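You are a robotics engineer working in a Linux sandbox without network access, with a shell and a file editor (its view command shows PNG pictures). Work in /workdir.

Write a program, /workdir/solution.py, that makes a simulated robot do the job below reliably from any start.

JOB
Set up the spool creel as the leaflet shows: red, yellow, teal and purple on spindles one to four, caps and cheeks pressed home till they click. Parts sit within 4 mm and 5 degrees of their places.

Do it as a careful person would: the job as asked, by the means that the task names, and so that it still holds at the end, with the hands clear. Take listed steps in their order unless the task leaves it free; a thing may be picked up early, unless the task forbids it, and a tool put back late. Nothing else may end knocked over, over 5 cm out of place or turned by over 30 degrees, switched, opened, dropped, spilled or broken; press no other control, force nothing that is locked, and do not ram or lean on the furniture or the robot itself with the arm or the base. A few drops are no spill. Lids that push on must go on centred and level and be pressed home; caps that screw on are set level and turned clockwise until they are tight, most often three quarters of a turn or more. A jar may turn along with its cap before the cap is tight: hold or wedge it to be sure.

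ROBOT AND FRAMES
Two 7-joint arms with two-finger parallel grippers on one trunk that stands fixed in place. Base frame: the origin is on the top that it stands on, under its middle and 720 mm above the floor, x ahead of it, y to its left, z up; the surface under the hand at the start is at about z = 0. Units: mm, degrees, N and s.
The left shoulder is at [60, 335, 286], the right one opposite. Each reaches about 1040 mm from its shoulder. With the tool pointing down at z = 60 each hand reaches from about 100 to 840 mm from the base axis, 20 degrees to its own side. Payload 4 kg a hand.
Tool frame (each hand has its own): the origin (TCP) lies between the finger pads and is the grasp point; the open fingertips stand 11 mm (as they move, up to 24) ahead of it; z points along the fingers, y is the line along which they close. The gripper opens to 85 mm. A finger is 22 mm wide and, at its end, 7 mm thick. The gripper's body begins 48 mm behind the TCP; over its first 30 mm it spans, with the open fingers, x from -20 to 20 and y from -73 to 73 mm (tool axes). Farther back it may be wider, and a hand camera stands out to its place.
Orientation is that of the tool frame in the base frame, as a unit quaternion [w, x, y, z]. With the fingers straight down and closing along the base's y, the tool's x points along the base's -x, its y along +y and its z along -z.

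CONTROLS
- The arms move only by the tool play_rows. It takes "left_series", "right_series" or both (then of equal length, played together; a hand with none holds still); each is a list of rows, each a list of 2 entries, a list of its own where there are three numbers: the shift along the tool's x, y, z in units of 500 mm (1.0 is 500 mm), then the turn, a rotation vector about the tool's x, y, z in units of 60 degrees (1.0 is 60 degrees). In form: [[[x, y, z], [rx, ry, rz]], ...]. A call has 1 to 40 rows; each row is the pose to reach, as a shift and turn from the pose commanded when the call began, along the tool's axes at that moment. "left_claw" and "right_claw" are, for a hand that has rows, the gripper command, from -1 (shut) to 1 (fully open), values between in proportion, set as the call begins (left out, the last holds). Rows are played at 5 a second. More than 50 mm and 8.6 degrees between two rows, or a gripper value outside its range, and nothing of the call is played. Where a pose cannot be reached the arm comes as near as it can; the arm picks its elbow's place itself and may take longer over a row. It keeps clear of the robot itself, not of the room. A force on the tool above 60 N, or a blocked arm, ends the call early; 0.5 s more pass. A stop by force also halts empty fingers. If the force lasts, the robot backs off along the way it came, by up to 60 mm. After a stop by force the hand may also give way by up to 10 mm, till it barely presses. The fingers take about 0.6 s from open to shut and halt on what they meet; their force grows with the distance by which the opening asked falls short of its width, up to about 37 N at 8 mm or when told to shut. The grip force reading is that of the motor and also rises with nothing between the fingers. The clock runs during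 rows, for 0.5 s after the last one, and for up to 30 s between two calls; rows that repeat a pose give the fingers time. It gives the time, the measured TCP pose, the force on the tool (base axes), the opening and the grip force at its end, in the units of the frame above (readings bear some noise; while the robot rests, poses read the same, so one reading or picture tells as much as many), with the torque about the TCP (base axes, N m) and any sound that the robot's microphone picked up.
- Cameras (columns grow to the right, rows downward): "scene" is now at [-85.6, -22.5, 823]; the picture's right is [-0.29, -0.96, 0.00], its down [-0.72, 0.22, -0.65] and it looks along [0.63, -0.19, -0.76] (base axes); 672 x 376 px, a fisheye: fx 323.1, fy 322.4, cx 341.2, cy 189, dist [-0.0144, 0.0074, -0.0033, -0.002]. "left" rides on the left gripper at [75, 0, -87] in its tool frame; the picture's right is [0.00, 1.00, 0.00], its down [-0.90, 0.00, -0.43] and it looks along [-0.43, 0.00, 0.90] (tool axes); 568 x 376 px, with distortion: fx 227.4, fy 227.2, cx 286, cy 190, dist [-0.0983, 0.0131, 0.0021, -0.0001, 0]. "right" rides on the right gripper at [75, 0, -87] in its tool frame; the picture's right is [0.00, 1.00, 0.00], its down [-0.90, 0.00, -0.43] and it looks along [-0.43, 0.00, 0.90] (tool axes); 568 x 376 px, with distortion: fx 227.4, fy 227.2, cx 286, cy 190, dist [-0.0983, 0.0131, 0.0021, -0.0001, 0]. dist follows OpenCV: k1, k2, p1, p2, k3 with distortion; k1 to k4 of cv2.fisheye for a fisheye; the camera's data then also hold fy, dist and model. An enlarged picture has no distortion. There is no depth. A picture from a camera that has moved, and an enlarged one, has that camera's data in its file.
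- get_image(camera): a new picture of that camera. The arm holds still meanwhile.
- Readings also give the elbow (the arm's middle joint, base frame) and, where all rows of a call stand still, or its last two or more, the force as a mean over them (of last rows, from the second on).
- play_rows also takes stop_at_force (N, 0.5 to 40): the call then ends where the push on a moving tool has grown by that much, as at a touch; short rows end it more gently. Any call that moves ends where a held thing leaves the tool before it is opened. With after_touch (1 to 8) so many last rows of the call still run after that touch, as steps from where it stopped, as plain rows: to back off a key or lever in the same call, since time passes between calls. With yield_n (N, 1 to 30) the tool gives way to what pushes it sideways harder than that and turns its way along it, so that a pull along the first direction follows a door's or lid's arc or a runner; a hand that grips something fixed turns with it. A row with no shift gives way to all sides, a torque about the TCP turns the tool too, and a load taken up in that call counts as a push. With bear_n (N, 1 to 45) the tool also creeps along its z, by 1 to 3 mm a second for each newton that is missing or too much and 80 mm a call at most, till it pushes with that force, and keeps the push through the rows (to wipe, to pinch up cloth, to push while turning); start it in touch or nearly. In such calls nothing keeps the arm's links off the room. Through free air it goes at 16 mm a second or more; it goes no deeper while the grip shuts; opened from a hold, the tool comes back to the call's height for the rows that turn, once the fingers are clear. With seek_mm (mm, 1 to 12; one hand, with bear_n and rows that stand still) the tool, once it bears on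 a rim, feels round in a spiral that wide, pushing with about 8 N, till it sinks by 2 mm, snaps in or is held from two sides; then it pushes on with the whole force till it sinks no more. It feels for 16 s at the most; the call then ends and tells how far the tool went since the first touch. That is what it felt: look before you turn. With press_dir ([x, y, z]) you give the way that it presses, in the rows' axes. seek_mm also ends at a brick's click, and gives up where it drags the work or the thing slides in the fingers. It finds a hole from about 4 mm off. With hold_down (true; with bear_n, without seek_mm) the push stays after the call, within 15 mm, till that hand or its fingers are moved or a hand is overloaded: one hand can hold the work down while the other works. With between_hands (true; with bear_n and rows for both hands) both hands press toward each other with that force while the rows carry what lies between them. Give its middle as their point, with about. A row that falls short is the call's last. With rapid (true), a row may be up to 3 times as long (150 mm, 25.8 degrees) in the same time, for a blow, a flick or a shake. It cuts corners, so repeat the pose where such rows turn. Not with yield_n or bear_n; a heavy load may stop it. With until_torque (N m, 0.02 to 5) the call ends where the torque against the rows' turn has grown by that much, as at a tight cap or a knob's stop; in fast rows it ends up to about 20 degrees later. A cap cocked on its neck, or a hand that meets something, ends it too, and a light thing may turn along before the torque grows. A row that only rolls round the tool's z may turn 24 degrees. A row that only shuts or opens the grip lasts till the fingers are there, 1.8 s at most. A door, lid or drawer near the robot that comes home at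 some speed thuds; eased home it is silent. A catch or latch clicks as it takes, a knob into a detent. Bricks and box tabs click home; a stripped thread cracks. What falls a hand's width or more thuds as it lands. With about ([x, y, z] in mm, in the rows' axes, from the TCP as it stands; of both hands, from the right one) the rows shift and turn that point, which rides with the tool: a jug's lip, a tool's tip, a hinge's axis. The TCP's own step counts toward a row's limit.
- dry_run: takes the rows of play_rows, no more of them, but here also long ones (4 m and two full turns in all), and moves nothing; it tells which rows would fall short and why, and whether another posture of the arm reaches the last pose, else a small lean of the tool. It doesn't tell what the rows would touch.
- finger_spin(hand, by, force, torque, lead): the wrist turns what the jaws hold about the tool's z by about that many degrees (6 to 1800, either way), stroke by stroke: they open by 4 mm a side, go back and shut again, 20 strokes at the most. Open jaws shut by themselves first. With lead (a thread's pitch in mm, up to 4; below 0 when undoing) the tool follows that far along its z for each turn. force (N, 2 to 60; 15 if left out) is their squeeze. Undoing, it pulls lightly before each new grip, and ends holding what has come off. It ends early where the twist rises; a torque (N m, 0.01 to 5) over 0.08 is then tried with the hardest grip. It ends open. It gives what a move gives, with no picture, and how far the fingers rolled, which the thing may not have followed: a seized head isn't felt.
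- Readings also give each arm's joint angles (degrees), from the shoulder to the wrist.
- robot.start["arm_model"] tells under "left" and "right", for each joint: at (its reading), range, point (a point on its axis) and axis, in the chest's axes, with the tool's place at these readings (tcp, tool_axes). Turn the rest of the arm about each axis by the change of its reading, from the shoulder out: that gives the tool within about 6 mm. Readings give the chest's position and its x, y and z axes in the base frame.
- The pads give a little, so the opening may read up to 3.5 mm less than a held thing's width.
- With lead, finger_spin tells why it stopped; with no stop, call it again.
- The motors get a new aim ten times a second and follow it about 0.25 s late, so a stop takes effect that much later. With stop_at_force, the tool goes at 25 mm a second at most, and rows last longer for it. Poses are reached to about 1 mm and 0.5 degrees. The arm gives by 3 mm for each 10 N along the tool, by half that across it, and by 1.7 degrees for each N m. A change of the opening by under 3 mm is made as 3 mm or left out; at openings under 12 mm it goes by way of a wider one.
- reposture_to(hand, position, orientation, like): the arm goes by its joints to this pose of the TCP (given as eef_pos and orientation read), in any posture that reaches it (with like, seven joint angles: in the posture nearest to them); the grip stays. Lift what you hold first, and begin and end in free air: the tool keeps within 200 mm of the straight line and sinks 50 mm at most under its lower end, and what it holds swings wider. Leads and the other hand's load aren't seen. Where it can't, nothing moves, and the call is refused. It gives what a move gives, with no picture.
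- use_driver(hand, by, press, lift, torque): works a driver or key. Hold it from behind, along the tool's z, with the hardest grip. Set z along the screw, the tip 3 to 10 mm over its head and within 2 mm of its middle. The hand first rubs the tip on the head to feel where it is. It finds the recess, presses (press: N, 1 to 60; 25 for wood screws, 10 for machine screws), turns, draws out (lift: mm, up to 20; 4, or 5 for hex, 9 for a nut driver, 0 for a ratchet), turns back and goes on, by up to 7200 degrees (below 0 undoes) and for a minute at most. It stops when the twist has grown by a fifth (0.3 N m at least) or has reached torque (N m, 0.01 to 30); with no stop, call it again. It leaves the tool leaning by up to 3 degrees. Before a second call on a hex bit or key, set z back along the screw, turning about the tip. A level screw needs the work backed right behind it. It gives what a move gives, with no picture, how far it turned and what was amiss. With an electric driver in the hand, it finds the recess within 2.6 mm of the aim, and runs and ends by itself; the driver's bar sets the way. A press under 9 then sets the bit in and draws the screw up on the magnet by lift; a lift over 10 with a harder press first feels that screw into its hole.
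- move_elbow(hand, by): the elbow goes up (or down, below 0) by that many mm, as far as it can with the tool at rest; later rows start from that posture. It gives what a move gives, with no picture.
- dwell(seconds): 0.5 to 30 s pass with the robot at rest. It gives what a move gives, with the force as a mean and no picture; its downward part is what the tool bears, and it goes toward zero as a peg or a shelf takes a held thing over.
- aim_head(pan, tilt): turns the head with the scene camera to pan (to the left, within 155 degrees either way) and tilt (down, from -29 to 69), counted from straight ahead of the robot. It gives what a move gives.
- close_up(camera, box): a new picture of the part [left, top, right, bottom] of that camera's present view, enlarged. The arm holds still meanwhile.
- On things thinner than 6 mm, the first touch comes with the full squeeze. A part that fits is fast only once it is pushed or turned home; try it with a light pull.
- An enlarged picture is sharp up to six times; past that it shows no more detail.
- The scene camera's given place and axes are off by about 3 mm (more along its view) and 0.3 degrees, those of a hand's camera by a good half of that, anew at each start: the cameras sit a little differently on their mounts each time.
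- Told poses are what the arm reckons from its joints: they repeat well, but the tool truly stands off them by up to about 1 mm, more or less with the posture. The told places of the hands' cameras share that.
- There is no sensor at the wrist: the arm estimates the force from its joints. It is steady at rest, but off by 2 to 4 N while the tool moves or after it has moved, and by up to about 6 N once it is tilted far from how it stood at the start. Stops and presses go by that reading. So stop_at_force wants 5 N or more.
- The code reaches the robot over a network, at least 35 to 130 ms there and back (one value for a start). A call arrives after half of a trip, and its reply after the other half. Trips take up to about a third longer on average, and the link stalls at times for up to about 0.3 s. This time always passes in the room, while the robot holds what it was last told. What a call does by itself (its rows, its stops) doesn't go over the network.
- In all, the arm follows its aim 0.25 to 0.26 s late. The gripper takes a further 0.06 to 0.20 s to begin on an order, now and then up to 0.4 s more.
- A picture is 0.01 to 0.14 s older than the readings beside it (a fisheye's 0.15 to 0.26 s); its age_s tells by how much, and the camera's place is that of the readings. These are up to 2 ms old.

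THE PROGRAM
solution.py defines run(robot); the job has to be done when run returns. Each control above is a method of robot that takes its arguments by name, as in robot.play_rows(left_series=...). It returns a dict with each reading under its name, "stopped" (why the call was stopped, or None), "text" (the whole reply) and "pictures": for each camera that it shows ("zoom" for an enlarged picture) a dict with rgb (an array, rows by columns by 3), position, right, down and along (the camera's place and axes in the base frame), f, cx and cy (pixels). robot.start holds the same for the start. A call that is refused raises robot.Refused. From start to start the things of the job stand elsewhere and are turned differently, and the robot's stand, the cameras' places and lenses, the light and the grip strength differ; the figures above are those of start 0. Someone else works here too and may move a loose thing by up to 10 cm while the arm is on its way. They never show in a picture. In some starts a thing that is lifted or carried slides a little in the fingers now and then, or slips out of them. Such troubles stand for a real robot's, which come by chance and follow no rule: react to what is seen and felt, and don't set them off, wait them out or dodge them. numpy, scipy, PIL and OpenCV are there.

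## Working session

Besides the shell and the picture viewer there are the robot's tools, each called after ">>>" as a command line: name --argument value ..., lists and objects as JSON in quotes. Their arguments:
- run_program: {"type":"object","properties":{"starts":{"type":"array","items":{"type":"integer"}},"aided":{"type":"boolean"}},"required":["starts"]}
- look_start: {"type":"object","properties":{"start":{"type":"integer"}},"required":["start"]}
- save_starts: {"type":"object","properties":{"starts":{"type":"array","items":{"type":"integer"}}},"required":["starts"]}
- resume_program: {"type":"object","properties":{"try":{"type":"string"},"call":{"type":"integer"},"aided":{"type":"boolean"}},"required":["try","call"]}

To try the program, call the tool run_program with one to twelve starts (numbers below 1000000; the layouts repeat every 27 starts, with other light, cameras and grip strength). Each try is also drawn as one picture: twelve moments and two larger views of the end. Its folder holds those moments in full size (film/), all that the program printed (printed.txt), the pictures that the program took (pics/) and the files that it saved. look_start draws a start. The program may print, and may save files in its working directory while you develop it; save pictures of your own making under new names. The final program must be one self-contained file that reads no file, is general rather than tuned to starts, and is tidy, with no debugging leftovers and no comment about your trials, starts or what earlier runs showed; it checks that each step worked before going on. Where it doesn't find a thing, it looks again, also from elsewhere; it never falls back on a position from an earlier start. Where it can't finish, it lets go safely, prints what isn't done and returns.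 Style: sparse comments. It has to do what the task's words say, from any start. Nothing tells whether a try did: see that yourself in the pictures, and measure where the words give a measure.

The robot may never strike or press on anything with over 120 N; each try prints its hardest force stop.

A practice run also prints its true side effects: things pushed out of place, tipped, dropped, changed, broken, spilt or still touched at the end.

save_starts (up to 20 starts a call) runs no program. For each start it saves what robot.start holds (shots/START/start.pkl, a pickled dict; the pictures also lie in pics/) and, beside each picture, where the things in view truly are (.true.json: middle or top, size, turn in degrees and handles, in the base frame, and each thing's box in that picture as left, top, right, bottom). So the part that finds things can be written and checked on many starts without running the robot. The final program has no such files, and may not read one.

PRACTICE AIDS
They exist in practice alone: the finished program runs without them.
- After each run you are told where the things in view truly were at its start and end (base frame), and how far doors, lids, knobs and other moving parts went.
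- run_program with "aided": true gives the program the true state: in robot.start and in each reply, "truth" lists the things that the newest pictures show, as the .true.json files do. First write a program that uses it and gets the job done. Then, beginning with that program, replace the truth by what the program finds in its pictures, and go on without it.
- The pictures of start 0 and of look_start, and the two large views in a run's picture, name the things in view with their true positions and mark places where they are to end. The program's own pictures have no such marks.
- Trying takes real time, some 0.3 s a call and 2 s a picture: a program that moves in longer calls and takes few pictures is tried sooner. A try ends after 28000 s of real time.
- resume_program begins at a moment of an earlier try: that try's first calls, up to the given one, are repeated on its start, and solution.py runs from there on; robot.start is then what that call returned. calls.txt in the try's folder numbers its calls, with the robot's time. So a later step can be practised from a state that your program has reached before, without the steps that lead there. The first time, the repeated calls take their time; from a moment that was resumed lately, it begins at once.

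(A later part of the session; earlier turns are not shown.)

```bash
cd /workdir; cat src/b_parts.py src/c_view.py src/c_xfind.py
```

```text
# ---------------------------------------------------------------- the kit's parts, each in its own frame

DECK, TIP = 24.0, 115.6
SPINDLES = [(x, 47.0) for x in (-105, -35, 35, 105)]
SLOTS = [(x, -40.0) for x in (-100, 100)]
PEGS = [(x, 0.0) for x in (-81, -27, 27, 81)]
YARNS = ("red", "yellow", "teal", "purple")
CHEEK_PLACES = [(-65.0, 95.0), (45.0, 95.0)]


def about(middle, half):
    return middle - half, middle + half


BASE = Solid(Piece(145, 80, (0, DECK)),
             *[Piece(about(x, 4), about(y, 4), (DECK - 1, TIP - 2.3), axis=2) for x, y in SPINDLES],
             *[Piece(about(x, 2.5), about(y, 2.5), (TIP - 3, TIP), axis=2) for x, y in SPINDLES],
             *[Piece(about(x, 6.27), about(y, 20.3), (10, DECK), cut=True) for x, y in SLOTS], step=3)
WASHER = Solid(Piece(18.95, 18.95, (0, 5), axis=2), Piece(4.6, 4.6, (0, 5), axis=2, cut=True))
SPOOL = Solid(Piece(26, 26, (0, 5), axis=2), Piece(24.4, 24.4, (1, 69), axis=2), Piece(26, 26, (65, 70), axis=2),
              Piece(5.1, 5.1, (0, 70), axis=2, cut=True))
CAP = Solid(Piece(10.4, 10.4, (0, 15.8), axis=2), Piece(7.5, 7.5, (15, 17.8), axis=2, drawn=False),
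            Piece(4.4, 4.4, (15, 19.8), axis=2), Piece(4.2, 4.2, (0, 12), axis=2, cut=True), step=1)
CHEEK = Solid(Piece(36, 6, (0, 12)), Piece(20, 6, (-13, 1), drawn=False),
              *[Piece(about(x, 16.2), 6, (12, 36.3)) for x in (-19.8, 19.8)],
              *[Piece(about(s * x, half - inset), 6, (36.3, top)) for s in (-1, 1)
                for x, half in ((9.55, 5.95), (31.25, 4.75)) for inset, top in ((0, 54.3), (1.5, 58.3))])
REED = Solid(Piece(107.7, 3, (0, 61.6)), *[Piece(about(x, 3), 7.2, (0, 61.6)) for x in (-110.5, 110.5)], step=3)
BAR = Solid(Piece(108.5, 4.6, 4.6, axis=0), Piece(115.6, 4.4, 4.4, axis=0, drawn=False),
            *[Piece(about(x, 3), 8.3, 8.3, axis=0) for x in (-110.5, 110.5)])
BOARD = Solid(Piece(110, (-35, 85), (0, 8)),
              *[Piece(about(x, r), r, (7, top), axis=2, drawn=False)
                for x, _ in PEGS for r, top in ((3, 28), (8, 16))], step=3)
RACK = Solid(Piece(115, 120, (0, 6)), Piece(110, (79, 111), (5, 20), drawn=False),
             *[Piece(about(x, 6), (-110, 50), (5, 28), drawn=False) for x in (-60, 60)], step=3)
LEAFLET = Solid(Easel(215, (-104, 100), (0, 275), drawn=False))


# ---------------------------------------------------------------- pictures

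COLOURS = {
    "pale": ((0.03, -0.03, 0.55), (0.13, 0.13, 0.4)),
    "steel": ((0.05, -0.05, 0.3), (0.15, 0.15, 0.6)),
    "black": ((0.04, 0.0, -1.2), (0.14, 0.14, 0.5)),
    "orange": ((0.49, -0.44, -0.3), (0.12, 0.16, 0.45)),
    "wood": ((0.19, -0.37, 0.1), (0.11, 0.14, 0.55)),
    "brown": ((0.32, -0.26, -1.1), (0.14, 0.17, 0.5)),
    "green": ((-0.47, -0.56, -0.7), (0.2, 0.22, 0.6)),
    "red": ((1.6, 0.2, -1.1), (0.45, 0.35, 0.8)),
    "yellow": ((0.3, -1.7, -0.8), (0.2, 0.45, 0.8)),
    "teal": ((-1.35, 0.0, -1.1), (0.5, 0.2, 0.8)),
    "purple": ((0.8, 0.82, -1.0), (0.3, 0.3, 0.8)),
}


def grid(x, y, step):
    return np.stack(np.meshgrid(np.arange(x[0], x[1] + step / 2, step), np.arange(y[0], y[1] + step / 2, step), 0.0,
                                indexing="ij"), -1)[:, :, 0]


class View:
    """An enlarged, undistorted picture and the camera that took it."""

    def __init__(self, picture, correction=np.eye(4), screens=()):
        self.rgb = np.ascontiguousarray(picture["rgb"])
        self.axes = np.array([picture[k] for k in ("right", "down", "along")], float) @ correction[:3, :3].T
        self.eye = apply(correction, picture["position"])
        self.f, self.centre = picture["f"], np.array([picture["cx"], picture["cy"]]) - 0.5
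        self.size = np.array(self.rgb.shape[1::-1])
        self.screens = screens

    def project(self, points):
        p = (np.asarray(points, float) - self.eye) @ self.axes.T
        return p[..., :2] / np.maximum(p[..., 2:], 1e-3) * self.f + self.centre

    def on_level(self, pixels, z):
        rays = (np.asarray(pixels, float) - self.centre) / self.f @ self.axes[:2] + self.axes[2]
        return self.eye + rays * (z - self.eye[2]) / np.minimum(rays[..., 2:], -1e-3)

    def inside(self, pixels, margin=0):
        return np.all((pixels >= margin) & (pixels <= self.size - 1 - margin), axis=-1)

    def sees(self, points, others=(), margin=0):
        seen = self.inside(self.project(points), margin)
        for thing in [*others, *self.screens]:
            seen[seen] = ~thing.hides(points[seen], self.eye)
        return seen

    def shows(self, thing, others):
        """The share of a thing that nothing else hides."""
        return self.sees(apply(thing.pose, thing.solid.balls[:, :3]), others, 3).mean()

    def tint(self, colour, thing, others):
        """From 0 to 1, how much of that colour shows where the thing would be."""
        core = apply(thing.pose, thing.solid.balls[thing.solid.balls[:, 3] > 0, :3])
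        seen = core[self.sees(core, others)]
        return self.likeness(colour, seen[None]).mean() if len(seen) else 0.0

    def sample(self, pixels, image=None):
        pixels = pixels.astype(np.float32)
        return cv2.remap(self.rgb if image is None else image, pixels[..., 0], pixels[..., 1], cv2.INTER_LINEAR,
                         borderMode=cv2.BORDER_REPLICATE)

    def tone(self):
        """Log red to green, blue to green and brightness, against the table's grey."""
        rgb = np.log(cv2.GaussianBlur(self.rgb.astype(np.float32), (0, 0), 0.6) + 3)
        tone = np.dstack([rgb[..., 0] - rgb[..., 1], rgb[..., 2] - rgb[..., 1], rgb.mean(2)])
        points = grid((0, 650), (-420, 480), 12.0)
        pixels = self.project(points)
        table = self.sample(pixels, tone)[self.inside(pixels)]
        if len(table) < 150:
            table = tone[::4, ::4].reshape(-1, 3)
        off = np.linalg.norm(table[:, :2] - [0.02, -0.06], axis=1)
        table = table[off <= max(0.17, np.percentile(off, 10))]
        return tone - np.median(table[table[:, 2] > np.percentile(table[:, 2], 75) - 0.7], 0)

    def likeness(self, colour, points):
        """From 0 to 1, how much the picture shows that colour at each point of a grid; glare washes colours out."""
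        pixels = self.project(points)
        if colour == "contrast":
            slope = np.linalg.norm(np.gradient(self.sample(pixels, self.tone), axis=(0, 1)), axis=(0, -1))
            return slope / (slope + 0.08) * self.inside(pixels)
        mean, stray = COLOURS[colour]
        glare = np.clip(self.sample(pixels)[..., 1:2] / 100 - 1.5, 0, 1) ** 2
        off = self.sample(pixels, self.tone) - mean * (1 - glare * (0.9, 0.5, 0))
        return np.exp(-0.5 * ((off / stray) ** 2).sum(-1)) * self.inside(pixels)


class Trace:
    """The edge strength across a thing's outline in one view, and how the outline moves with its pose."""

    def __init__(self, view, thing, frame, screens, spread):
        P, tangents, outward = thing.solid.outline(apply(inv(thing.pose), view.eye))
        P, tangents, outward = apply(thing.pose, P), tangents @ thing.pose[:3, :3].T, outward @ thing.pose[:3, :3].T
        scale = view.f / np.linalg.norm(P - view.eye, axis=1)
        along = view.project(P + 0.1 * tangents) - view.project(P)
        seen = view.sees(P + 0.35 * outward, screens, 3) & (np.linalg.norm(along, axis=1) > 0.02 * scale)
        P, along, self.scale = P[seen], unit(along[seen]), scale[seen]
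        self.pixels, self.normals = view.project(P), along[:, ::-1] * [1, -1]

        def drift(moved):
            return ((view.project(moved) - self.pixels) * self.normals).sum(1) * 10

        self.slope = np.stack([drift(apply(frame @ pose_of(nudge) @ inv(frame), P)) for nudge in np.eye(6) * 0.1], 1)
        self.swell = drift(P + 0.1 * outward[seen])
        self.reach = int(np.clip(2 * np.linalg.norm(self.slope * spread, axis=1).max(initial=0), 6, 150)) + 3
        self.strength = np.zeros((0, 2 * self.reach + 1))
        if len(P):
            line = self.pixels[:, None] + np.arange(-self.reach, self.reach + 1)[:, None] * self.normals[:, None]
            tone = 16 * np.sqrt(view.rgb.astype(np.float32) + 6)
            profile = np.mean([view.sample(line + along[:, None] * k, tone) for k in range(-2, 3)], 0)
            self.strength = np.linalg.norm(gaussian_filter1d(profile, 1.0, axis=1, order=1), axis=2)

    def score(self, steps, slack):
        """How well each of the pose steps lays the outline on edges."""
        edge = self.strength ** 2 / (self.strength ** 2 + 25)
        edge = gaussian_filter1d(edge, max(0.7, slack * np.median(self.scale)), axis=1)
        at = np.clip(np.rint(steps @ self.slope.T).astype(int) + self.reach, 0, 2 * self.reach)
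        return edge[np.arange(len(edge)), at].sum(1) * np.sqrt(max(1.0, slack * np.median(self.scale)))

    def nearest_edges(self, step, slack):
        """For each outline point: where its edge is found (pixels), and a weight."""
        s, n = self.strength, np.arange(len(self.strength))
        off = np.arange(1 - self.reach, self.reach) - (self.slope @ step)[:, None]
        peak = (s[:, 1:-1] >= s[:, :-2]) & (s[:, 1:-1] > s[:, 2:])
        width = np.maximum(0.8, slack * self.scale)[:, None]
        merit = peak * s[:, 1:-1] ** 2 / (s[:, 1:-1] ** 2 + 16) * np.exp(-0.5 * (off / width) ** 2)
        k = merit.argmax(1)
        a, b, c = s[n, k], s[n, k + 1], s[n, k + 2]
        return k + 1 - self.reach + np.clip((c - a) / np.maximum(4 * b - 2 * a - 2 * c, 1e-6), -1, 1), merit[n, k]


def fit(views, things, spread, others=()):
    """Lays the outline of a thing, or of several that move with the first, on the pictures' edges. spread tells how
    unsure its pose is, along and about its own axes. Returns the fitted pose and the share of the outline found,
    in which a long thing's ends count for a third."""
    things = things if isinstance(things, list) else [things]
    start, spread = things[0].pose, np.maximum(spread, 1e-3)
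    random = np.random.default_rng(0)
    total = np.zeros(6)
    for width in (1.0, 0.3, 0.05):
        frame = start @ pose_of(total)
        here = [thing.at(frame @ inv(start) @ thing.pose) for thing in things]
        traces = [Trace(view, thing, frame, [*here, *others], spread * width) for view in views for thing in here]
        traces = [t for t in traces if len(t.pixels) > 5]
        if not traces:
            return start, 0.0
        step, worth = np.zeros(6), min(1, 100 / sum(len(t.pixels) for t in traces))
        if width > 0.1:
            steps, size = np.zeros((1, 6)), spread * width
            for _ in range(5):
                slack = 0.35 * np.linalg.norm(size[:3]) / np.sqrt(3)
                tries = steps[random.integers(len(steps), size=2000)] + random.normal(size=(2000, 6)) * size
                tries = np.vstack([steps, tries])
                score = sum(t.score(tries, slack) for t in traces)
                score *= np.exp(-0.01 * (((tries + total) / spread) ** 2).sum(1))
                steps, size = tries[np.argsort(-score)[:30]], size * 0.5
            step = steps[0]
        for slack in (0.6, 0.6, 0.4, 0.4, 0.3, 0.3):
            A, b, found = np.diag(np.r_[spread, 0.2] ** -2), np.r_[-total / spread ** 2, 0], []
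            for t in traces:
                offset, weight = t.nearest_edges(step, slack)
                found.append(weight)
                weight, slope = weight * worth / (0.6 ** 2 + (0.3 * t.scale) ** 2), np.c_[t.slope, t.swell]
                A, b = A + slope.T @ (slope * weight[:, None]), b + slope.T @ (offset * weight)
            step = np.linalg.solve(A, b)[:6]
        total = numbers(pose_of(total) @ pose_of(step))
    found = np.concatenate(found) > 0.15
    ends = found[np.concatenate([np.abs(t.slope[:, 0]) > 0.4 * t.scale for t in traces])]
    shares = found.mean(), (ends.sum() + 3.6) / (len(ends) + 6)
    return start @ pose_of(total), np.average(shares, weights=(2, things[0].solid.long))


def best_of(fits):
    return max(fits, key=lambda found: found[1])


def best_fit(views, thing, spread, others=()):
    """A fit, with narrower and wider tries if much of the outline is missed."""
    pose, share = fit(views, thing, spread, others)
    if share < 0.85:
        pose, share = best_of([(pose, share), fit(views, thing, np.multiply(spread, 0.2), others)])
    if share < 0.8:
        starts = [fit(views, thing, np.multiply(spread, 4), others)[0]]
        starts += [pose @ shift(x) for x in (-24, -16, -8, 8, 16, 24) if thing.solid.long]
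        wider = best_of(fit(views, thing.at(start), spread, others) for start in starts)
        if wider[1] > share + 0.08:
            return wider
    return pose, share


# ---------------------------------------------------------------- finding things by their colours

def patch(x, y):
    return Solid(Piece(x, y, 1))


def ring(inner, outer):
    return Solid(Piece(outer, outer, 1, axis=2), *[Piece(inner, inner, 2, axis=2, cut=True)] * (inner > 0))


def border(x, y, inner, outer):
    def grown(by, **cut):
        return Piece(*[np.array((-s, s) if np.isscalar(s) else s) + (-by, by) for s in (x, y)], 1, **cut)
    return Solid(grown(outer), grown(inner, cut=True))


class Pattern:
    """Marks (colour, height, weight, area) that together tell a thing from above."""

    def __init__(self, *marks, step=2.0, yaws=(0,), least=0.4, spacing=20.0):
        self.marks, self.step, self.yaws, self.least, self.spacing = marks, step, yaws, least, spacing
        self.reach = step * np.ceil(max(np.linalg.norm(m[3].middle) + m[3].radius for m in marks) / step)

    def search(self, views, x, y, z=0.0):
        """Scores and poses within these spans of x and y, the best first."""
        around = grid((-self.reach, self.reach), (-self.reach, self.reach), self.step)
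        points = grid(np.add(x, (-self.reach, self.reach)), np.add(y, (-self.reach, self.reach)), self.step)
        maps = {(colour, height): np.max([view.likeness(colour, points + UP * (z + height)) for view in views], 0)
                for colour, height in {mark[:2] for mark in self.marks}}
        scores = 0
        for colour, height, weight, area in self.marks:
            shown = maps[colour, height].astype(np.float32)
            masks = [(area.distance(apply(turn(z=-yaw), around)) < 0).astype(np.float32) for yaw in self.yaws]
            scores += weight * np.array([cv2.matchTemplate(shown, mask / mask.sum(), cv2.TM_CCORR) for mask in masks])
        best, found = scores.max(0), []
        centres = points[len(around) // 2:, len(around) // 2:][:best.shape[0], :best.shape[1]]
        while best.max() > self.least and len(found) < 20:
            at = np.unravel_index(best.argmax(), best.shape)
            found.append((best[at], shift(*centres[at] + UP * z) @ turn(z=self.yaws[scores[:, at[0], at[1]].argmax()])))
            best[np.linalg.norm(centres - centres[at], axis=-1) < self.spacing] = -np.inf
        return found


ALL_ROUND = range(0, 360, 4)
PATTERNS = {
    "base": Pattern(("orange", DECK, 1, patch(143, 78)), ("orange", DECK, -0.7, border(145, 80, 4, 24)),
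                    ("orange", DECK, -0.25, Solid(*[Piece(about(x, 6), about(y, 18), 1) for x, y in SLOTS])),
                    step=4.0, yaws=ALL_ROUND, least=0.3, spacing=400),
    "rack": Pattern(("brown", 8, 1, patch(112, 117)), ("brown", 8, -0.5, border(115, 120, 4, 24)),
                    ("wood", 35, 0.5, Solid(*[Piece(about(x, 34), about(y, 6), 1) for x, y in CHEEK_PLACES])),
                    step=4.0, yaws=ALL_ROUND, least=0.4, spacing=400),
    "board": Pattern(("wood", 8, 0.8, patch(108, (25, 83))), ("wood", 8, -0.5, border(110, (-35, 85), 4, 20)),
                     ("green", 21, 0.8, Solid(*[Piece(about(x, 17), 17, 1, axis=2) for x, _ in PEGS])),
                     step=4.0, yaws=ALL_ROUND, least=0.8, spacing=400),
    "leaflet": Pattern(("pale", 10, 1, patch(205, (-96, -86))), ("pale", 0, -1, patch(205, (-118, -102))),
                       *[("pale", z, weight, Solid(*[Piece(about(s, 7), about(z * 0.58 - 96, 12), 1) for s in (-x, x)]))
                         for z in (30, 70) for x, weight in ((202, 0.3), (222, -0.3))],
                       step=4.0, yaws=range(-130, -49, 2), least=0.15, spacing=900),
    "far wall": Pattern(("pale", 0, 1, patch((10, 34), 140)), ("pale", 0, -1, patch((-24, 0), 140)),
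                        step=4.0, least=-1, spacing=900),
    "side wall": Pattern(("pale", 0, 1, patch(160, (-34, -10))), ("pale", 0, -1, patch(160, (0, 24))),
                         step=4.0, least=-1, spacing=900),
    "washer": Pattern(("green", 5, 1, ring(7, 17)), ("green", 5, -1, ring(24, 29)), least=0.35, spacing=30),
    "spool": Pattern(("wood", 70, 1, ring(8, 23)), ("wood", 70, -0.7, ring(0, 3.5)), ("wood", 70, -0.5, ring(30, 38)),
                     least=0.25, spacing=40),
    "cap": Pattern(("black", 10, 1, ring(0, 8)), ("black", 10, -1, ring(19, 25)), least=0.5, spacing=19),
    "cheek": Pattern(("wood", 55, 1, patch(34, 5)), ("wood", 55, -1, border(36, 6, 12, 20)),
                     yaws=range(0, 180, 6), least=0.4, spacing=30),
    "reed": Pattern(("black", 58, 1, patch(112, 2.5)), ("black", 58, -1, border(113, 3, 5, 11)),
                    yaws=range(180), least=0.25, spacing=12),
    "flat cheek": Pattern(("wood", 12, 1, patch(34, (2, 34))), ("wood", 12, 0.5, patch(18, (-12, -2))),
                          ("wood", 12, 0.5, Solid(*[Piece(about(x, 3.5), (38, 56), 1) for x in (-31, -9.5, 9.5, 31)])),
                          ("wood", 12, -1, border(36, (-14, 58), 4, 14)), yaws=range(0, 360, 6), least=0.6, spacing=30),
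    "flat reed": Pattern(("black", 10, 1, border(107, 24, 0, 6)), ("black", 10, -0.7, border(113, 31, 3, 9)),
                         yaws=range(0, 180, 2), least=0.2, spacing=15),
    "flat bar": Pattern(("pale", 8, 1, patch(112, 3.5)), ("contrast", 8, 1, patch(112, 5.5)),
                        *[(colour, 8, -1, border(112, 5, 4, 10)) for colour in ("pale", "contrast")],
                        yaws=range(180), least=0.25, spacing=12),
    **{f"flat {yarn} spool": Pattern((yarn, 40, 1, patch(28, 17)), (yarn, 30, -1, border(35, 26, 2, 12)),
                                     ("wood", 40, 0.5, Solid(*[Piece(about(x, 2.5), 17, 1) for x in (-32.5, 32.5)])),
                                     yaws=range(0, 180, 6), least=0.3, spacing=30) for yarn in YARNS},
}
```

```bash
cd /workdir; cat src/d_arm.py src/e_hand.py
```

```text
# ---------------------------------------------------------------- the robot's own shape

LENS = np.array([75.0, 0.0, -87.0])
LENS_AXES = np.array([[0, 1, 0], [-0.902, 0, -0.432], [-0.432, 0, 0.902]])
POST = Solid(Piece(47, 47, (0, 335), axis=2))
MAST_FOOT = Solid(Piece(50, 50, (0, 75), axis=2), Piece((-65, 75), 27, (70, 110)))


def fingertip(gap):
    """How far the fingertips stand ahead of the TCP at this opening."""
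    return np.sqrt(57 ** 2 - (gap / 2 - 6) ** 2) - 33


def finger_ends(poses, gap):
    """Where the two fingertips are, at each of the tool's poses."""
    return place_balls(poses, np.array([(0, s * gap / 2, fingertip(gap), 0) for s in (-1, 1)]))[..., :3]


@functools.lru_cache(None)
def fingers(gap):
    h, t = gap / 2, fingertip(gap)
    pieces = [Piece(20, 63 + 0.14 * gap, (-97, -49), drawn=False)]
    for s in (-1, 1):
        def side(a, b):
            return sorted((s * a, s * b))
        pieces += [Piece(11, side(h, h + 6.5), (t - 37.5, t)),
                   Piece(8, side(h + 1, h + 10.8), (t - 43, t - 6.5), drawn=False),
                   Piece(8, side(h + 1, h + 12.7), (t - 43, t - 9), drawn=False),
                   Piece(15, side(h - 1, h + 30), (t - 57, t - 43), drawn=False),
                   Piece(19, side(max(h - 12, 0), min(h + 46, 75)), (t - 76, t - 56), drawn=False)]
    return Solid(*pieces, step=1.5)


@functools.lru_cache(None)
def hand_balls(gap):
    rest = Solid(Piece(38, 38, (-172, -96), axis=2), Piece((-56, -34), 16, (-125, -80)),
                 Piece((63, 98), 13, (-117, -81)), Piece((35, 70), 9, (-128, -102)),
                 Piece((30, 80), 46, (-178, -128)), Piece(46, 46, (-355, -165), axis=2))
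    return np.concatenate([fingers(gap).balls, rest.balls])


def place_balls(poses, balls):
    """Balls given in a frame, at each of that frame's poses."""
    centres = balls[:, :3] @ np.swapaxes(poses[..., :3, :3], -1, -2) + poses[..., None, :3, 3]
    return np.concatenate([centres, np.broadcast_to(balls[:, 3:], (*centres.shape[:-1], 1))], -1)


def clearance(balls, things, far):
    """The least gap, up to far, between each set of balls and each thing."""
    x, y, z, r = np.ascontiguousarray(balls.reshape(-1, 4).T)
    lows, highs = [c - r - far for c in (x, y, z)], [c + r + far for c in (x, y, z)]
    span = np.min(lows, 1), np.max(highs, 1)
    gaps = np.full((len(balls), len(things)), float(far))
    for k, thing in enumerate(things):
        low, high = thing.corners().min(0), thing.corners().max(0)
        if np.all(span[0] < high) and np.all(span[1] > low):
            near = np.flatnonzero(np.all([(lows[a] < high[a]) & (highs[a] > low[a]) for a in range(3)], 0))
            d = thing.distance(np.c_[x[near], y[near], z[near]]) - r[near]
            np.minimum.at(gaps[:, k], near // (len(r) // len(balls)), d)
    return gaps


def rod(a, b, radius):
    length = np.linalg.norm(b - a)
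    T = shift(*a)
    T[:3, :3] = Rotation.align_vectors([b - a], [UP])[0].as_matrix()
    return Thing(Solid(Piece(radius, radius, (-radius, length + radius), axis=2)), T)


class Arm:
    """Kinematics of one arm, elbow up; its third joint is the free choice."""

    def __init__(self, start, side):
        model = start["arm_model"][side]
        chest = shift(*start["chest position"])
        chest[:3, :3] = np.array(start["chest axes"], float).T
        self.axes, self.points = unit(np.array(model["axis"]) @ chest[:3, :3].T), apply(chest, model["point"])
        self.at, self.limits = np.array(model["at"]), np.array(model["range"], float)
        self.limits[0] = -125, 125      # farther round, the arm gets behind the mast
        self.tool = shift(*model["tcp"])
        self.tool[:3, :3] = np.array(model["tool_axes"]).T
        self.tool = chest @ self.tool
        tool, points, axes = (a[0] for a in self.forward(np.zeros((1, 7))))
        self.signs, self.upright = np.sign(axes.sum(1)), tool[:3, :3]
        self.shoulder = np.r_[points[0, :2], points[1, 2]]
        self.lengths = np.diff([*points[1::2, 2], tool[2, 3]])

    def forward(self, joints):
        T = np.tile(np.eye(4), (len(joints), 1, 1))
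        points, axes = [], []
        for point, axis, angle in zip(self.points, self.axes, np.radians(joints - self.at).T):
            points.append(T[:, :3, :3] @ point + T[:, :3, 3])
            axes.append(T[:, :3, :3] @ axis)
            T[:, :3, :3] = T[:, :3, :3] @ Rotation.from_rotvec(np.outer(angle, axis)).as_matrix()
            T[:, :3, 3] = points[-1] - T[:, :3, :3] @ point
        return T @ self.tool, np.stack(points, 1), np.stack(axes, 1)

    def inverse(self, poses, third):
        """Joint angles for each pose, and how far they stay from their limits (negative: out of reach)."""
        upper, fore, hand = self.lengths
        w = poses[:, :3, 3] - hand * poses[:, :3, 2] - self.shoulder
        cos = ((w ** 2).sum(1) - upper ** 2 - fore ** 2) / (2 * upper * fore)
        q4 = np.arccos(np.clip(cos, -1, 1))
        q3 = np.radians(third) * self.signs[2] + np.zeros(len(w))
        a, b, c = fore * np.sin(q4) * np.cos(q3), fore * np.sin(q4) * np.sin(q3), upper + fore * np.cos(q4)
        out = np.sqrt(np.maximum(w[:, 0] ** 2 + w[:, 1] ** 2 - b ** 2, 0))
        q1 = np.arctan2(w[:, 1], w[:, 0]) - np.arctan2(b, out)
        q2 = np.arctan2(out, w[:, 2]) - np.arctan2(a, c)
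        elbow = Rotation.from_euler("ZYZ", np.c_[q1, q2, q3]) * Rotation.from_rotvec(np.outer(q4, [0, 1, 0]))
        M = elbow.as_matrix().transpose(0, 2, 1) @ poses[:, :3, :3] @ self.upright.T
        q5, q7 = np.arctan2(M[:, 1, 2], M[:, 0, 2]), np.arctan2(M[:, 2, 1], -M[:, 2, 0])
        q6 = np.arccos(np.clip(M[:, 2, 2], -1, 1))
        joints = np.degrees(np.stack([q1, q2, q3, q4, q5, q6, q7], 1)) * self.signs
        room = np.minimum(joints - self.limits[:, 0], self.limits[:, 1] - joints)
        room[:, 3] = np.minimum(room[:, 3] * 1.5, joints[:, 3] - 14)
        room[:, 5] = np.minimum(room[:, 5], joints[:, 5] - 8)
        return joints, np.where(out > 60, room.min(1), -1)

    def link_balls(self, joints):
        points = self.forward(joints)[1]
        t = np.linspace(0, 1, 8)[:, None]
        centres = np.concatenate([points[:, 1, None] * (1 - t[2:]) + points[:, 3, None] * t[2:],
                                  points[:, 3, None] * (1 - t[1:]) + points[:, 5, None] * t[1:]], 1)
        return np.concatenate([centres, np.full((*centres.shape[:2], 1), 58.0)], 2)


class Hopeless(Exception):
    """The job can't be finished."""


class Hiccup(Exception):
    """A step did not work out; it may be tried again."""


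class Refusal(Hiccup):
    """The robot won't make a move."""


class Bump(Hiccup):
    """The hand has met something, and may have shifted it."""

    def __init__(self, tips):
        super().__init__("the hand met something")
        self.tips = tips


class Awkward(Hiccup):
    """The part in the fingers has to be set down and taken anew."""


class Lost(Hiccup):
    """A part is not where it was taken to be."""

    def __init__(self, part, how):
        super().__init__(f"the {part.name} {how}")
        self.part = part


def pointing_down(yaw, tilt=0.0):
    """The tool's orientation. Its camera looks toward yaw; a positive tilt brings the camera over the TCP."""
    return turn(z=yaw) @ turn(y=180 + tilt)


class Hand:
    """One hand's moves and pictures, and what it holds."""

    def __init__(self, robot, side, reading, sounds):
        self.robot, self.side, self.reading, self.sounds = robot, side, reading, sounds
        self.arm = Arm(robot.start, side)
        self.correction, self.calibrated = np.eye(4), False
        self.held, self.grasp = None, None

    def call(self, control, **arguments):
        try:
            reply = getattr(self.robot, control)(**arguments)
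        except self.robot.Refused as refusal:
            raise Refusal(f"{control} was refused: {refusal}") from None
        self.reading.update(reply)
        self.sounds += re.findall("snap|pop", str(reply.get("heard")))
        if self.held and ("left the tool" in str(reply.get("stopped")) or self.gap < self.grasp.width / 2 - 1):
            load, self.held = self.load, None
            raise Lost(load, "slipped out of the fingers")
        return reply

    @property
    def pose(self):
        T = shift(*self.reading[self.side + "_eef_pos"])
        T[:3, :3] = Rotation.from_quat(np.roll(self.reading[self.side + "_orientation"], -1)).as_matrix()
        return T

    @property
    def joints(self):
        return np.array(self.reading[self.side + "_joint angles"], float)

    @property
    def gap(self):
        return self.reading[self.side + "_finger_gap"]

    @property
    def force(self):
        return self.reading[self.side + "_ft_force"]

    @property
    def load(self):
        """What it holds, where that is now."""
        return self.held.at(self.pose @ self.held.pose)

    def balls(self):
        """The hand and its load, in the tool's frame."""
        load = [place_balls(self.held.pose, self.held.solid.balls)] if self.held else []
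        return np.concatenate([hand_balls(round(self.gap)), *load])

    def lowest(self, pose):
        """The height of the lowest point of the hand and its load, with the tool at that pose."""
        balls = place_balls(pose, self.balls())
        return (balls[:, 2] - balls[:, 3]).min()

    def links(self, joints=None):
        T, points, _ = (a[0] for a in self.arm.forward((self.joints if joints is None else joints)[None]))
        return [rod(points[1], points[3], 52), rod(points[3], points[5], 48), rod(points[5], apply(T, -150 * UP), 48),
                Thing(Solid(Piece((-56, 98), 46, (-178, -80)), Piece(20, 75, (-97, 24))), T)]

    def series(self, goals, step, rest):
        start = here = self.pose
        poses = []
        for goal in goals:
            n = int(max(apart(here, goal) / step, np.linalg.norm(rotvec(inv(here) @ goal)) / 6)) + 1
            poses += [blend(here, goal, (i + 1) / n) for i in range(n)]
            here = goal
        steps = [inv(start) @ T for T in poses + poses[-1:] * rest]
        return {self.side + "_series": [[(S[:3, 3] / 500).tolist(), (rotvec(S) / 60).tolist()] for S in steps[:40]]}

    def move(self, *goals, step=20.0, rest=1, **options):
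        """Straight lines through the goals."""
        return self.call("play_rows", **self.series(goals, step, rest), **options)

    def approach(self, *goals, **options):
        """The same, gently, where nothing should be met."""
        if self.move(*goals, stop_at_force=10, **options)["stopped"]:
            raise Bump(finger_ends(self.pose, self.gap))
        if apart(self.pose, goals[-1]) > 3.5:
            raise Hiccup("the arm falls short")

    def settle(self, goal, within=0.6):
        """To the goal, and then by what it still falls short."""
        for _ in range(3):
            self.move(goal, step=15.0, rest=2)
            if apart(self.pose @ shift(z=40), goal @ shift(z=40)) < within:
                break

    def open(self, opening, rest=4):
        return self.call("play_rows", **{self.side + "_series": [[[0, 0, 0], [0, 0, 0]]] * rest,
                                         self.side + "_claw": float(np.clip(opening / 42.5 - 1, -1, 1))})

    def swing(self, start, goal):
        """By the joints from one posture to another, in hops that stay near a straight line."""
        poses = self.arm.forward(np.linspace(start, goal, 9))[0]
        path, span = poses[:, :3, 3], np.abs(goal - start).max()
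        bulge = np.linalg.norm(path - np.linspace(path[0], path[-1], 9), axis=1).max()
        if bulge < 90 and path[:, 2].min() > path[[0, -1], 2].min() - 30 and span < 130:
            orientation = np.roll(Rotation.from_matrix(poses[-1, :3, :3]).as_quat(), 1)
            with contextlib.suppress(*[Refusal] * int(span > 20)):
                reply = self.call("reposture_to", hand=self.side, position=path[-1].tolist(),
                                  orientation=orientation.tolist(), like=goal.tolist())
                if reply["stopped"]:
                    raise Hiccup(reply["stopped"])
                return
        self.swing(start, (start + goal) / 2)
        self.swing((start + goal) / 2, goal)

    def look(self, points=None, margin=0.0):
        """A picture of its camera, enlarged to hold these points."""
        eye, T = self.robot.start["pictures"][self.side], self.pose
        size = np.array(eye["rgb"].shape[1::-1], float)
        low, high = np.zeros(2), size
        if points is not None:
            p = (apply(inv(T), points) - LENS) @ LENS_AXES.T
            p[:, 2] = np.maximum(p[:, 2], 0.55 * np.linalg.norm(p[:, :2], axis=1))
            K = np.array([[eye["f"], 0, eye["cx"]], [0, eye["fy"], eye["cy"]], [0, 0, 1]])
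            pixels = cv2.projectPoints(p, np.zeros(3), np.zeros(3), K, np.array(eye["dist"], float))[0][:, 0]
            pad = margin * eye["f"] / p[:, 2:]
            low, high = np.clip((pixels - pad).min(0), 0, size), np.clip((pixels + pad).max(0), 0, size)
            half = size / 2 * np.clip(((high - low) / size).max(), 1 / 6, 1)
            middle = np.clip((low + high) / 2, half, size - half)
            low, high = middle - half, middle + half
        reply = self.call("close_up", camera=self.side, box=[int(round(v)) for v in (*low, *high)])
        return View(reply["pictures"]["zoom"], T @ self.correction @ inv(T), [Thing(fingers(round(self.gap)), T)])
```

```bash
cd /workdir; cat src/f_bench.py
```

```text
# ---------------------------------------------------------------- how each kind of part is handled

@dataclasses.dataclass
class Grasp:
    pose: np.ndarray        # of the tool in the part's frame
    width: float
    opening: float          # of the fingers as they come down
    cost: float
    let_go: float           # height over the seat at which the fingers open


def grasps(width, height, depth, tilts, cost=0.0, let_go=0.0, ways=(np.eye(4),)):
    """Grasps whose fingertips reach depth beyond the point at that height on the part's axis, the best tilt first.
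    They close along the part's y, unless other ways are given."""
    return [Grasp(shift(z=height) @ way @ pointing_down(0, tilt) @ shift(z=depth - fingertip(width)),
                  width, width + spare, cost + 0.7 * rank + extra, let_go)
            for way in ways for spare, extra in ((13, 0), (5, 25)) for rank, tilt in enumerate(tilts)]


@dataclasses.dataclass
class Kind:
    solid: Solid
    grasps: list
    turns: np.ndarray       # that leave the part the same
    free: tuple             # 0 for the turn that can't be seen
    entry: float            # height over its seat at which it meets the spindle, slot or notch
    flat: np.ndarray        # how it lies when it has fallen over
    hop: float = 2.5        # the step in which it feels for the way in
    slide: tuple = (2.5, 0.4, 2)    # how it may shift in the fingers: along them, across and down
    slack: float = 7.0      # how much the fingers open to let go
    least: float = 0.63     # the share of its outline that has to show before it counts as found
    clicks: bool = False
    askew: tuple = ()       # how it may lie when it has half missed its seat

    @property
    def upright(self):
        return shift(z=-self.solid.low[2])


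def tipped(x, z, pitch):
    return shift(x, 0, z) @ turn(y=pitch), shift(-x, 0, z) @ turn(y=-pitch)


ANY_WAY = np.array([turn(z=yaw) for yaw in range(0, 360, 15)])
TWO_WAYS = ANY_WAY[::12]
EITHER_END = np.concatenate([ANY_WAY, shift(z=70) @ turn(x=180) @ ANY_WAY])
ROLLED = np.concatenate([TWO_WAYS @ turn(x=roll) for roll in (0, -8, 8, -14, 14, -20, 20, -28, 28)])
ROUND, ANGULAR = (1, 1, 1, 1, 1, 0), (1, 1, 1, 1, 1, 1)
SLANTS = (45, -45, 55, -35, 35, -55, 90)
EDGEWISE, ENDWISE = [turn(z=90)], [turn(x=roll) @ shift(x) for x in (0, -6, 6) for roll in (90, -90)]
GRASPS = {
    "washer": [*grasps(38, 2.5, 3, (32, 26, 40), let_go=6), *grasps(38, 0, 0.5, (0,), 12, let_go=25),
               *grasps(38, 2.5, 0, (-20, -35, 50), 30, let_go=25)],
    "spool": [*grasps(51.5, 55, 15, (0, 12, -12, 25, 38)), *grasps(49, 40, 12, SLANTS, 8),
              *grasps(70, 35, 8, (0,), 15, ways=ENDWISE[:1])],
    "cap": [*grasps(21, 10, 6, (0, 12, -12)), *grasps(21, 11.5, 2.5, SLANTS + (25, -25), 8),
            *grasps(21, 9, 2.5, (90, -90), 20, ways=[shift(z=-5), shift(z=5)]),
            *grasps(19.8, 9.9, 3, (0,), 20, ways=ENDWISE), *grasps(21, 7, 2.5, (135, -135, 125, -125), 20),
            *grasps(24, 9, 3, (0,), 50, ways=[turn(x=roll) for roll in (45, -45, 135, -135)])],
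    "cheek": [*grasps(12, 45, 15, (0, 12, -12, 25, 38)), *grasps(12, 28, -10, (45, -45, 55, -55), 12),
              *grasps(72, 32, -1.5, (45, -45, 135, -135), 12, ways=EDGEWISE),
              *grasps(72, 28, 1.5, (90, -90, 70, -70, 110, -110), 20, ways=EDGEWISE),
              *grasps(40, -13, 1.5, (90, -90, 70, -70, 110, -110), 20, ways=EDGEWISE),
              *grasps(71.3, 22.6, 1.5, (0, 20, -20), 20, ways=ENDWISE[:2])],
    "reed": [*grasps(6, 48, 14, (20, 28, 12, 0)),
             *grasps(61.6, 30.8, 5.5, (0, -15), 20, ways=[shift(-70) @ turn(x=roll) for roll in (90, -90)])],
    "bar": [*grasps(9.5, 0, 6, (12, 0, 22), let_go=3),
            *grasps(9.5, 0, 2, (0, 20, -20), 30, let_go=3, ways=[shift(x) for x in (0, -45, 45, -88, 88)])],
}
KINDS = {
    "washer": Kind(WASHER, GRASPS["washer"], ANY_WAY, ROUND, TIP - 25.5, np.eye(4)),
    "spool": Kind(SPOOL, GRASPS["spool"], EITHER_END, ROUND, TIP - 30, shift(-35, 0, 24.6) @ turn(y=90)),
    "cap": Kind(CAP, GRASPS["cap"], ANY_WAY, ROUND, TIP - 103.5, shift(-10, 0, 10.4) @ turn(y=90),
                least=0.72, clicks=True),
    "cheek": Kind(CHEEK, GRASPS["cheek"], TWO_WAYS, ANGULAR, 14, shift(z=6) @ turn(x=-90),
                  hop=1.4, slide=(1.2, 0.4, 1.5), clicks=True, askew=tipped(0, 10, 19)),
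    "reed": Kind(REED, GRASPS["reed"], TWO_WAYS, ANGULAR, 46, shift(0, -31, 7.2) @ turn(x=-90),
                 hop=2, slide=(1, 0.4, 5), askew=tipped(0, 10, 6) + tipped(20, -6, -3.5)),
    "bar": Kind(BAR, GRASPS["bar"], ROLLED, (1, 1, 1, 0, 1, 1), 22, shift(z=8.3),
                hop=2, slide=(2.5, 0.4, 1), slack=3, askew=tipped(0, 10, 6) + tipped(23, -13, -10)),
}
OFF_SHADOW = [shift(*5 * T[:2, 0]) for T in ANY_WAY[::4]]    # a cap's shadow draws its pattern to one side
ALSO_RESTS = {"cap": [*OFF_SHADOW, *ANY_WAY[::2] @ KINDS["cap"].flat, shift(z=19.8) @ turn(x=180)],
              "cheek": [shift(z=36) @ turn(y=angle) @ shift(z=-22.6) for angle in (90, -90, 180)]}
STEPS = [*[("washer", shift(x, y, 25.5)) for x, y in SPINDLES],
         *[(yarn + " spool", shift(x, y, 30)) for yarn, (x, y) in zip(YARNS, SPINDLES)],
         *[("cap", shift(x, y, 103.5)) for x, y in SPINDLES],
         *[("cheek", shift(x, y, 24.5) @ turn(z=90)) for x, y in SLOTS],
         ("reed", shift(0, -40, 36.5)),
         *[("bar", shift(0, y, 65.5)) for y in (-19, -61)]]
IN_RACK = [*[("cheek", shift(x, y, 19.5)) for x, y in CHEEK_PLACES], ("reed", shift(0, -85, 16)),
           *[("bar", shift(0, y, 21)) for y in (25.5, -29.5)]]
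FIXTURES = {"leaflet": LEAFLET, "base": BASE, "rack": RACK, "board": BOARD}
TABLE, WIDTH = ((-60, 740), (-800, 800)), 1236


def kind_of(name):
    return KINDS[name.split()[-1]]


def new_part(name, pose):
    return Thing(kind_of(name).solid, pose, name)


def misplacement(part, seat):
    """How far a part is from lying in that seat, whichever way round: the larger of its mm and its degrees."""
    kind, middle = kind_of(part.name), shift(*part.solid.middle)
    offs = [numbers(inv(seat @ middle) @ part.pose @ T @ middle) * kind.free for T in kind.turns]
    return np.linalg.norm(np.reshape(offs, (-1, 2, 3)), axis=2).max(1).min()


def leeway(part, shifts, turns, axes=np.eye(3)):
    """A spread for fitting in the part's own axes, from one along and about other axes."""
    shares = (axes @ part.pose[:3, :3]).T ** 2
    return np.sqrt(np.r_[shares @ np.square(shifts), shares @ np.square(turns)]) * kind_of(part.name).free


def on_table(pose):
    return shift(*pose[:2, 3]) @ turn(z=yaw_of(pose))


class Bench:
    """What stands on the table, as last seen. Loose parts stand upright by themselves; the others that are still to
    be fitted are in the rack or have fallen. Placed parts are kept in the base's frame."""

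    def __init__(self, hands):
        self.hands = hands
        self.posts = [Thing(POST, shift(*hand.arm.shoulder[:2])) for hand in hands]
        self.mast = Thing(MAST_FOOT, np.eye(4))
        self.room = [Thing(Solid(Piece(3000, 3000, (-500, 0))), np.eye(4)),
                     rod(np.array([0, 0, 90]), np.array([-100, 0, 800]), 25),
                     rod(np.array([-100, -30, 800]), np.array([-100, 30, 800]), 70)]
        self.fixtures, self.scores, self.studied = {}, {}, set()
        self.spots = grid((0, 680), (-760, 760), 40.0).reshape(-1, 3)
        self.unseen = np.ones(len(self.spots), bool)
        self.loose, self.racked, self.fallen, self.placed = [], [], [], []

    @property
    def base(self):
        return self.fixtures["base"]

    @property
    def parts(self):
        return self.fallen + self.racked + self.loose

    def forget(self, part):
        for parts in (self.loose, self.racked, self.fallen):
            parts[:] = [p for p in parts if p is not part]

    def remaining(self):
        return [(name, seat) for name, seat in STEPS if not any(apart(part.pose, seat) < 1 for part in self.placed)]

    def named(self, name):
        return [part for part in self.parts if part.name == name]

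    def assembled(self):
        return [part.at(self.base.pose @ part.pose) for part in self.placed]

    def things(self, *without):
        everything = [*self.fixtures.values(), *self.parts, self.mast, *self.posts]
        return [t for t in everything if t not in without] + self.assembled()

    def obstacles(self, *without):
        """The same with the room; the base comes piece by piece, so that each spindle counts by itself."""
        base = self.fixtures.get("base")
        bits = [Thing(Solid(p), base.pose) for p in BASE.pieces if not p.cut] if base else []
        return self.things(base, *without) + bits + self.room

    def on_top(self, part):
        return np.abs(self.spots - part.middle)[:, :2].max(1).min() < 70

    def has_room_for(self, part, overlap):
        """Whether this part would be over the table, and nothing else is known to be there."""
        edges = apply(part.pose, part.solid.outline(1e3 * UP)[0])
        rough = [self.fixtures[name] for name in (["leaflet"] if part.solid is CAP else ["leaflet", "rack"])]
        others = self.things(part, *rough) + self.room[:1]
        known = any(t.solid is part.solid and np.linalg.norm(t.middle - part.middle) < 13 for t in others)
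        in_the_open = self.on_top(part) and self.fixtures["leaflet"].distance(part.middle) > 2
        return in_the_open and not known and all(t.distance(edges).min() > -overlap for t in others)

    def level_at(self, point, name):
        """The height of what a part at this place would rest on."""
        level = 0.0
        for fixture, top in (("board", 8), ("rack", 6), ("base", DECK)):
            if fixture in self.fixtures:
                spot = apply(inv(self.fixtures[fixture].pose), point)
                if FIXTURES[fixture].pieces[0].distance(spot * [1, 1, 0] + UP) < 0:
                    level = top
                if (fixture, name) == ("board", "washer") and np.linalg.norm(spot[:2] - PEGS, axis=1).min() < 16:
                    level = 16
        return level

    def find_fixtures(self, views):
        for name, solid in FIXTURES.items():
            if self.scores.get(name, 0) < 1.8 * PATTERNS[name].least:
                area = ((350, 740), (-500, 500)) if name == "leaflet" else TABLE
                for score, pose in PATTERNS[name].search(views, *area)[:1]:
                    if score > self.scores.get(name, 0):
                        self.fixtures[name], self.scores[name] = Thing(solid, pose, name), score
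                        if name == "rack":
                            self.racked = [new_part(part, pose @ place) for part, place in IN_RACK]

    def find_walls(self, views):
        x, y = self.fixtures["leaflet"].middle[:2]
        far = PATTERNS["far wall"].search(views, (x + 90, x + 230), (y + 480, y + 480))[0][1][0, 3]
        side = PATTERNS["side wall"].search(views, (500, 500), (-900, -400))[0][1][1, 3]
        between = np.abs(self.spots[:, 1] - side - WIDTH / 2) < WIDTH / 2 - 20
        self.spots = self.spots[between & (self.spots[:, 0] < far - 40)]
        self.unseen = np.ones(len(self.spots), bool)
        self.room += [Thing(Solid(Piece((far - 10, 3000), 3000, 3000)), np.eye(4)),
                      Thing(Solid(Piece(3000, (-3000, side + 3), 3000)), np.eye(4))]

    def yarn_of(self, views, pose):
        """The colour of the spool at this pose, if its side shows."""
        angles = np.radians(np.arange(0, 360, 10))
        side = apply(pose, [(25 * np.cos(a), 25 * np.sin(a), z) for a in angles for z in range(12, 62, 8)])
        shares = np.zeros(len(YARNS))
        for view in views:
            seen = side[view.sees(side, [Thing(SPOOL, pose)])]
            if len(seen) > 5:
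                shares = np.maximum(shares, [view.likeness(yarn, seen[None]).mean() for yarn in YARNS])
        return YARNS[shares.argmax()] if shares.max() > 0.2 else None

    def shows_colour_of(self, part, views):
        """Whether a bar or spool would have the right colour there. A single view may miss a spool's side."""
        if part.solid is SPOOL:
            yarn = self.yarn_of(views, part.pose)
            return part.name == f"{yarn} spool" if yarn else len(views) == 1
        return part.solid is not BAR or np.mean([view.tint("steel", part, self.things()) for view in views]) > 0.2

    def sightings(self, views, name, pattern, x, y):
        """Scores and poses of a pattern, each on the level that a part would rest on there."""
        for score, pose in PATTERNS[pattern].search(views, x, y, 16 if name == "washer" else 0):
            level = self.level_at(pose[:3, 3], name)
            middle = apply(pose, [0, 0, PATTERNS[pattern].marks[0][1]])
            middle = views[0].on_level(views[0].project(middle), middle[2] - pose[2, 3] + level)
            yield score, shift(*middle[:2], level) @ turn(z=yaw_of(pose))

    def take_stock(self, views, x=TABLE[0], y=TABLE[1]):
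        """Brings the list of loose parts up to date with what these views show of that area."""
        screens = [part if part.solid is SPOOL else part.boxed(10) for part in self.racked + self.fallen]
        screens += self.things(*self.parts) + [link for hand in self.hands for link in hand.links()[:2]]
        taken = [thing.boxed(3) for thing in self.things(*self.loose, *self.racked, self.fixtures.get("board"))]

        def shows(part, screens, margin):
            top = apply(part.pose, (0.6 * ANY_WAY[::6, :3, 0] + 1.2 * UP) * part.solid.high)
            return np.any([view.sees(top, screens, margin) for view in views], 0).mean()

        def in_sight(part):
            clear = self.on_top(part) and all(t.distance(part.middle) > 0 for t in taken)
            return clear and shows(part, screens + found, 0) > 0.6

        found = []
        for name in ("spool", "washer", "cap"):
            for score, pose in self.sightings(views, name, name, x, y):
                part = new_part(name, pose)
                if name == "spool":
                    yarn = self.yarn_of(views, pose)
                    known = [p.name for p in self.loose if p.solid is SPOOL and apart(p.pose, pose) < 15]
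                    part.name = f"{yarn} spool" if yarn else known[0] if known and score > 0.5 else None
                if part.name and in_sight(part):
                    starts = [part.at(pose @ T) for T in [np.eye(4), *OFF_SHADOW * (name == "cap")]]
                    fits = [fit(views, start, (6, 6, 0.3, 0, 0, 0), screens + found) for start in starts]
                    part.pose, share = best_of((T, share * in_sight(part.at(T))) for T, share in fits)
                    if share > KINDS[name].least:
                        found.append(part)
                        self.scores[part] = score * share
        for old in self.loose:
            inside = x[0] + 15 < old.middle[0] < x[1] - 15 and y[0] + 15 < old.middle[1] < y[1] - 15
            again = any(p.solid is old.solid and apart(p.pose, old.pose) < 22 for p in found)
            if not again and not (inside and shows(old, screens + found, 20) == 1):
                found.append(old)
        self.loose = found
        within = np.all((self.spots[:, :2] > (x[0], y[0])) & (self.spots[:, :2] < (x[1], y[1])), axis=1)
        self.unseen &= ~(within & np.any([view.sees(self.spots + 10 * UP, screens + found, 10) for view in views], 0))

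    def guesses(self, view, name, x, y):
        """The ways that a stray part of that name might stand or lie in this area of a picture."""
        kind, short = kind_of(name), name.split()[-1]
        if short in PATTERNS:
            rests = [kind.upright, *ALSO_RESTS.get(short, ())]
            for _, pose in list(self.sightings([view], short, short, x, y))[:5]:
                yield from (pose @ rest for rest in rests)
        if "flat " + name in PATTERNS:
            for _, pose in list(self.sightings([view], name, "flat " + name, x, y))[:6]:
                yield from (shift(z=z) @ pose @ kind.flat for z in ((0, 12, 24) if pose[2, 3] == 6 else (0,)))
        yield from (self.fixtures["rack"].pose @ place for part, place in IN_RACK if part == name)
        seats = [self.base.pose @ seat for part, seat in self.remaining() if part == name]
        yield from (seat @ T for seat in seats for T in [np.eye(4), *kind.askew])
```

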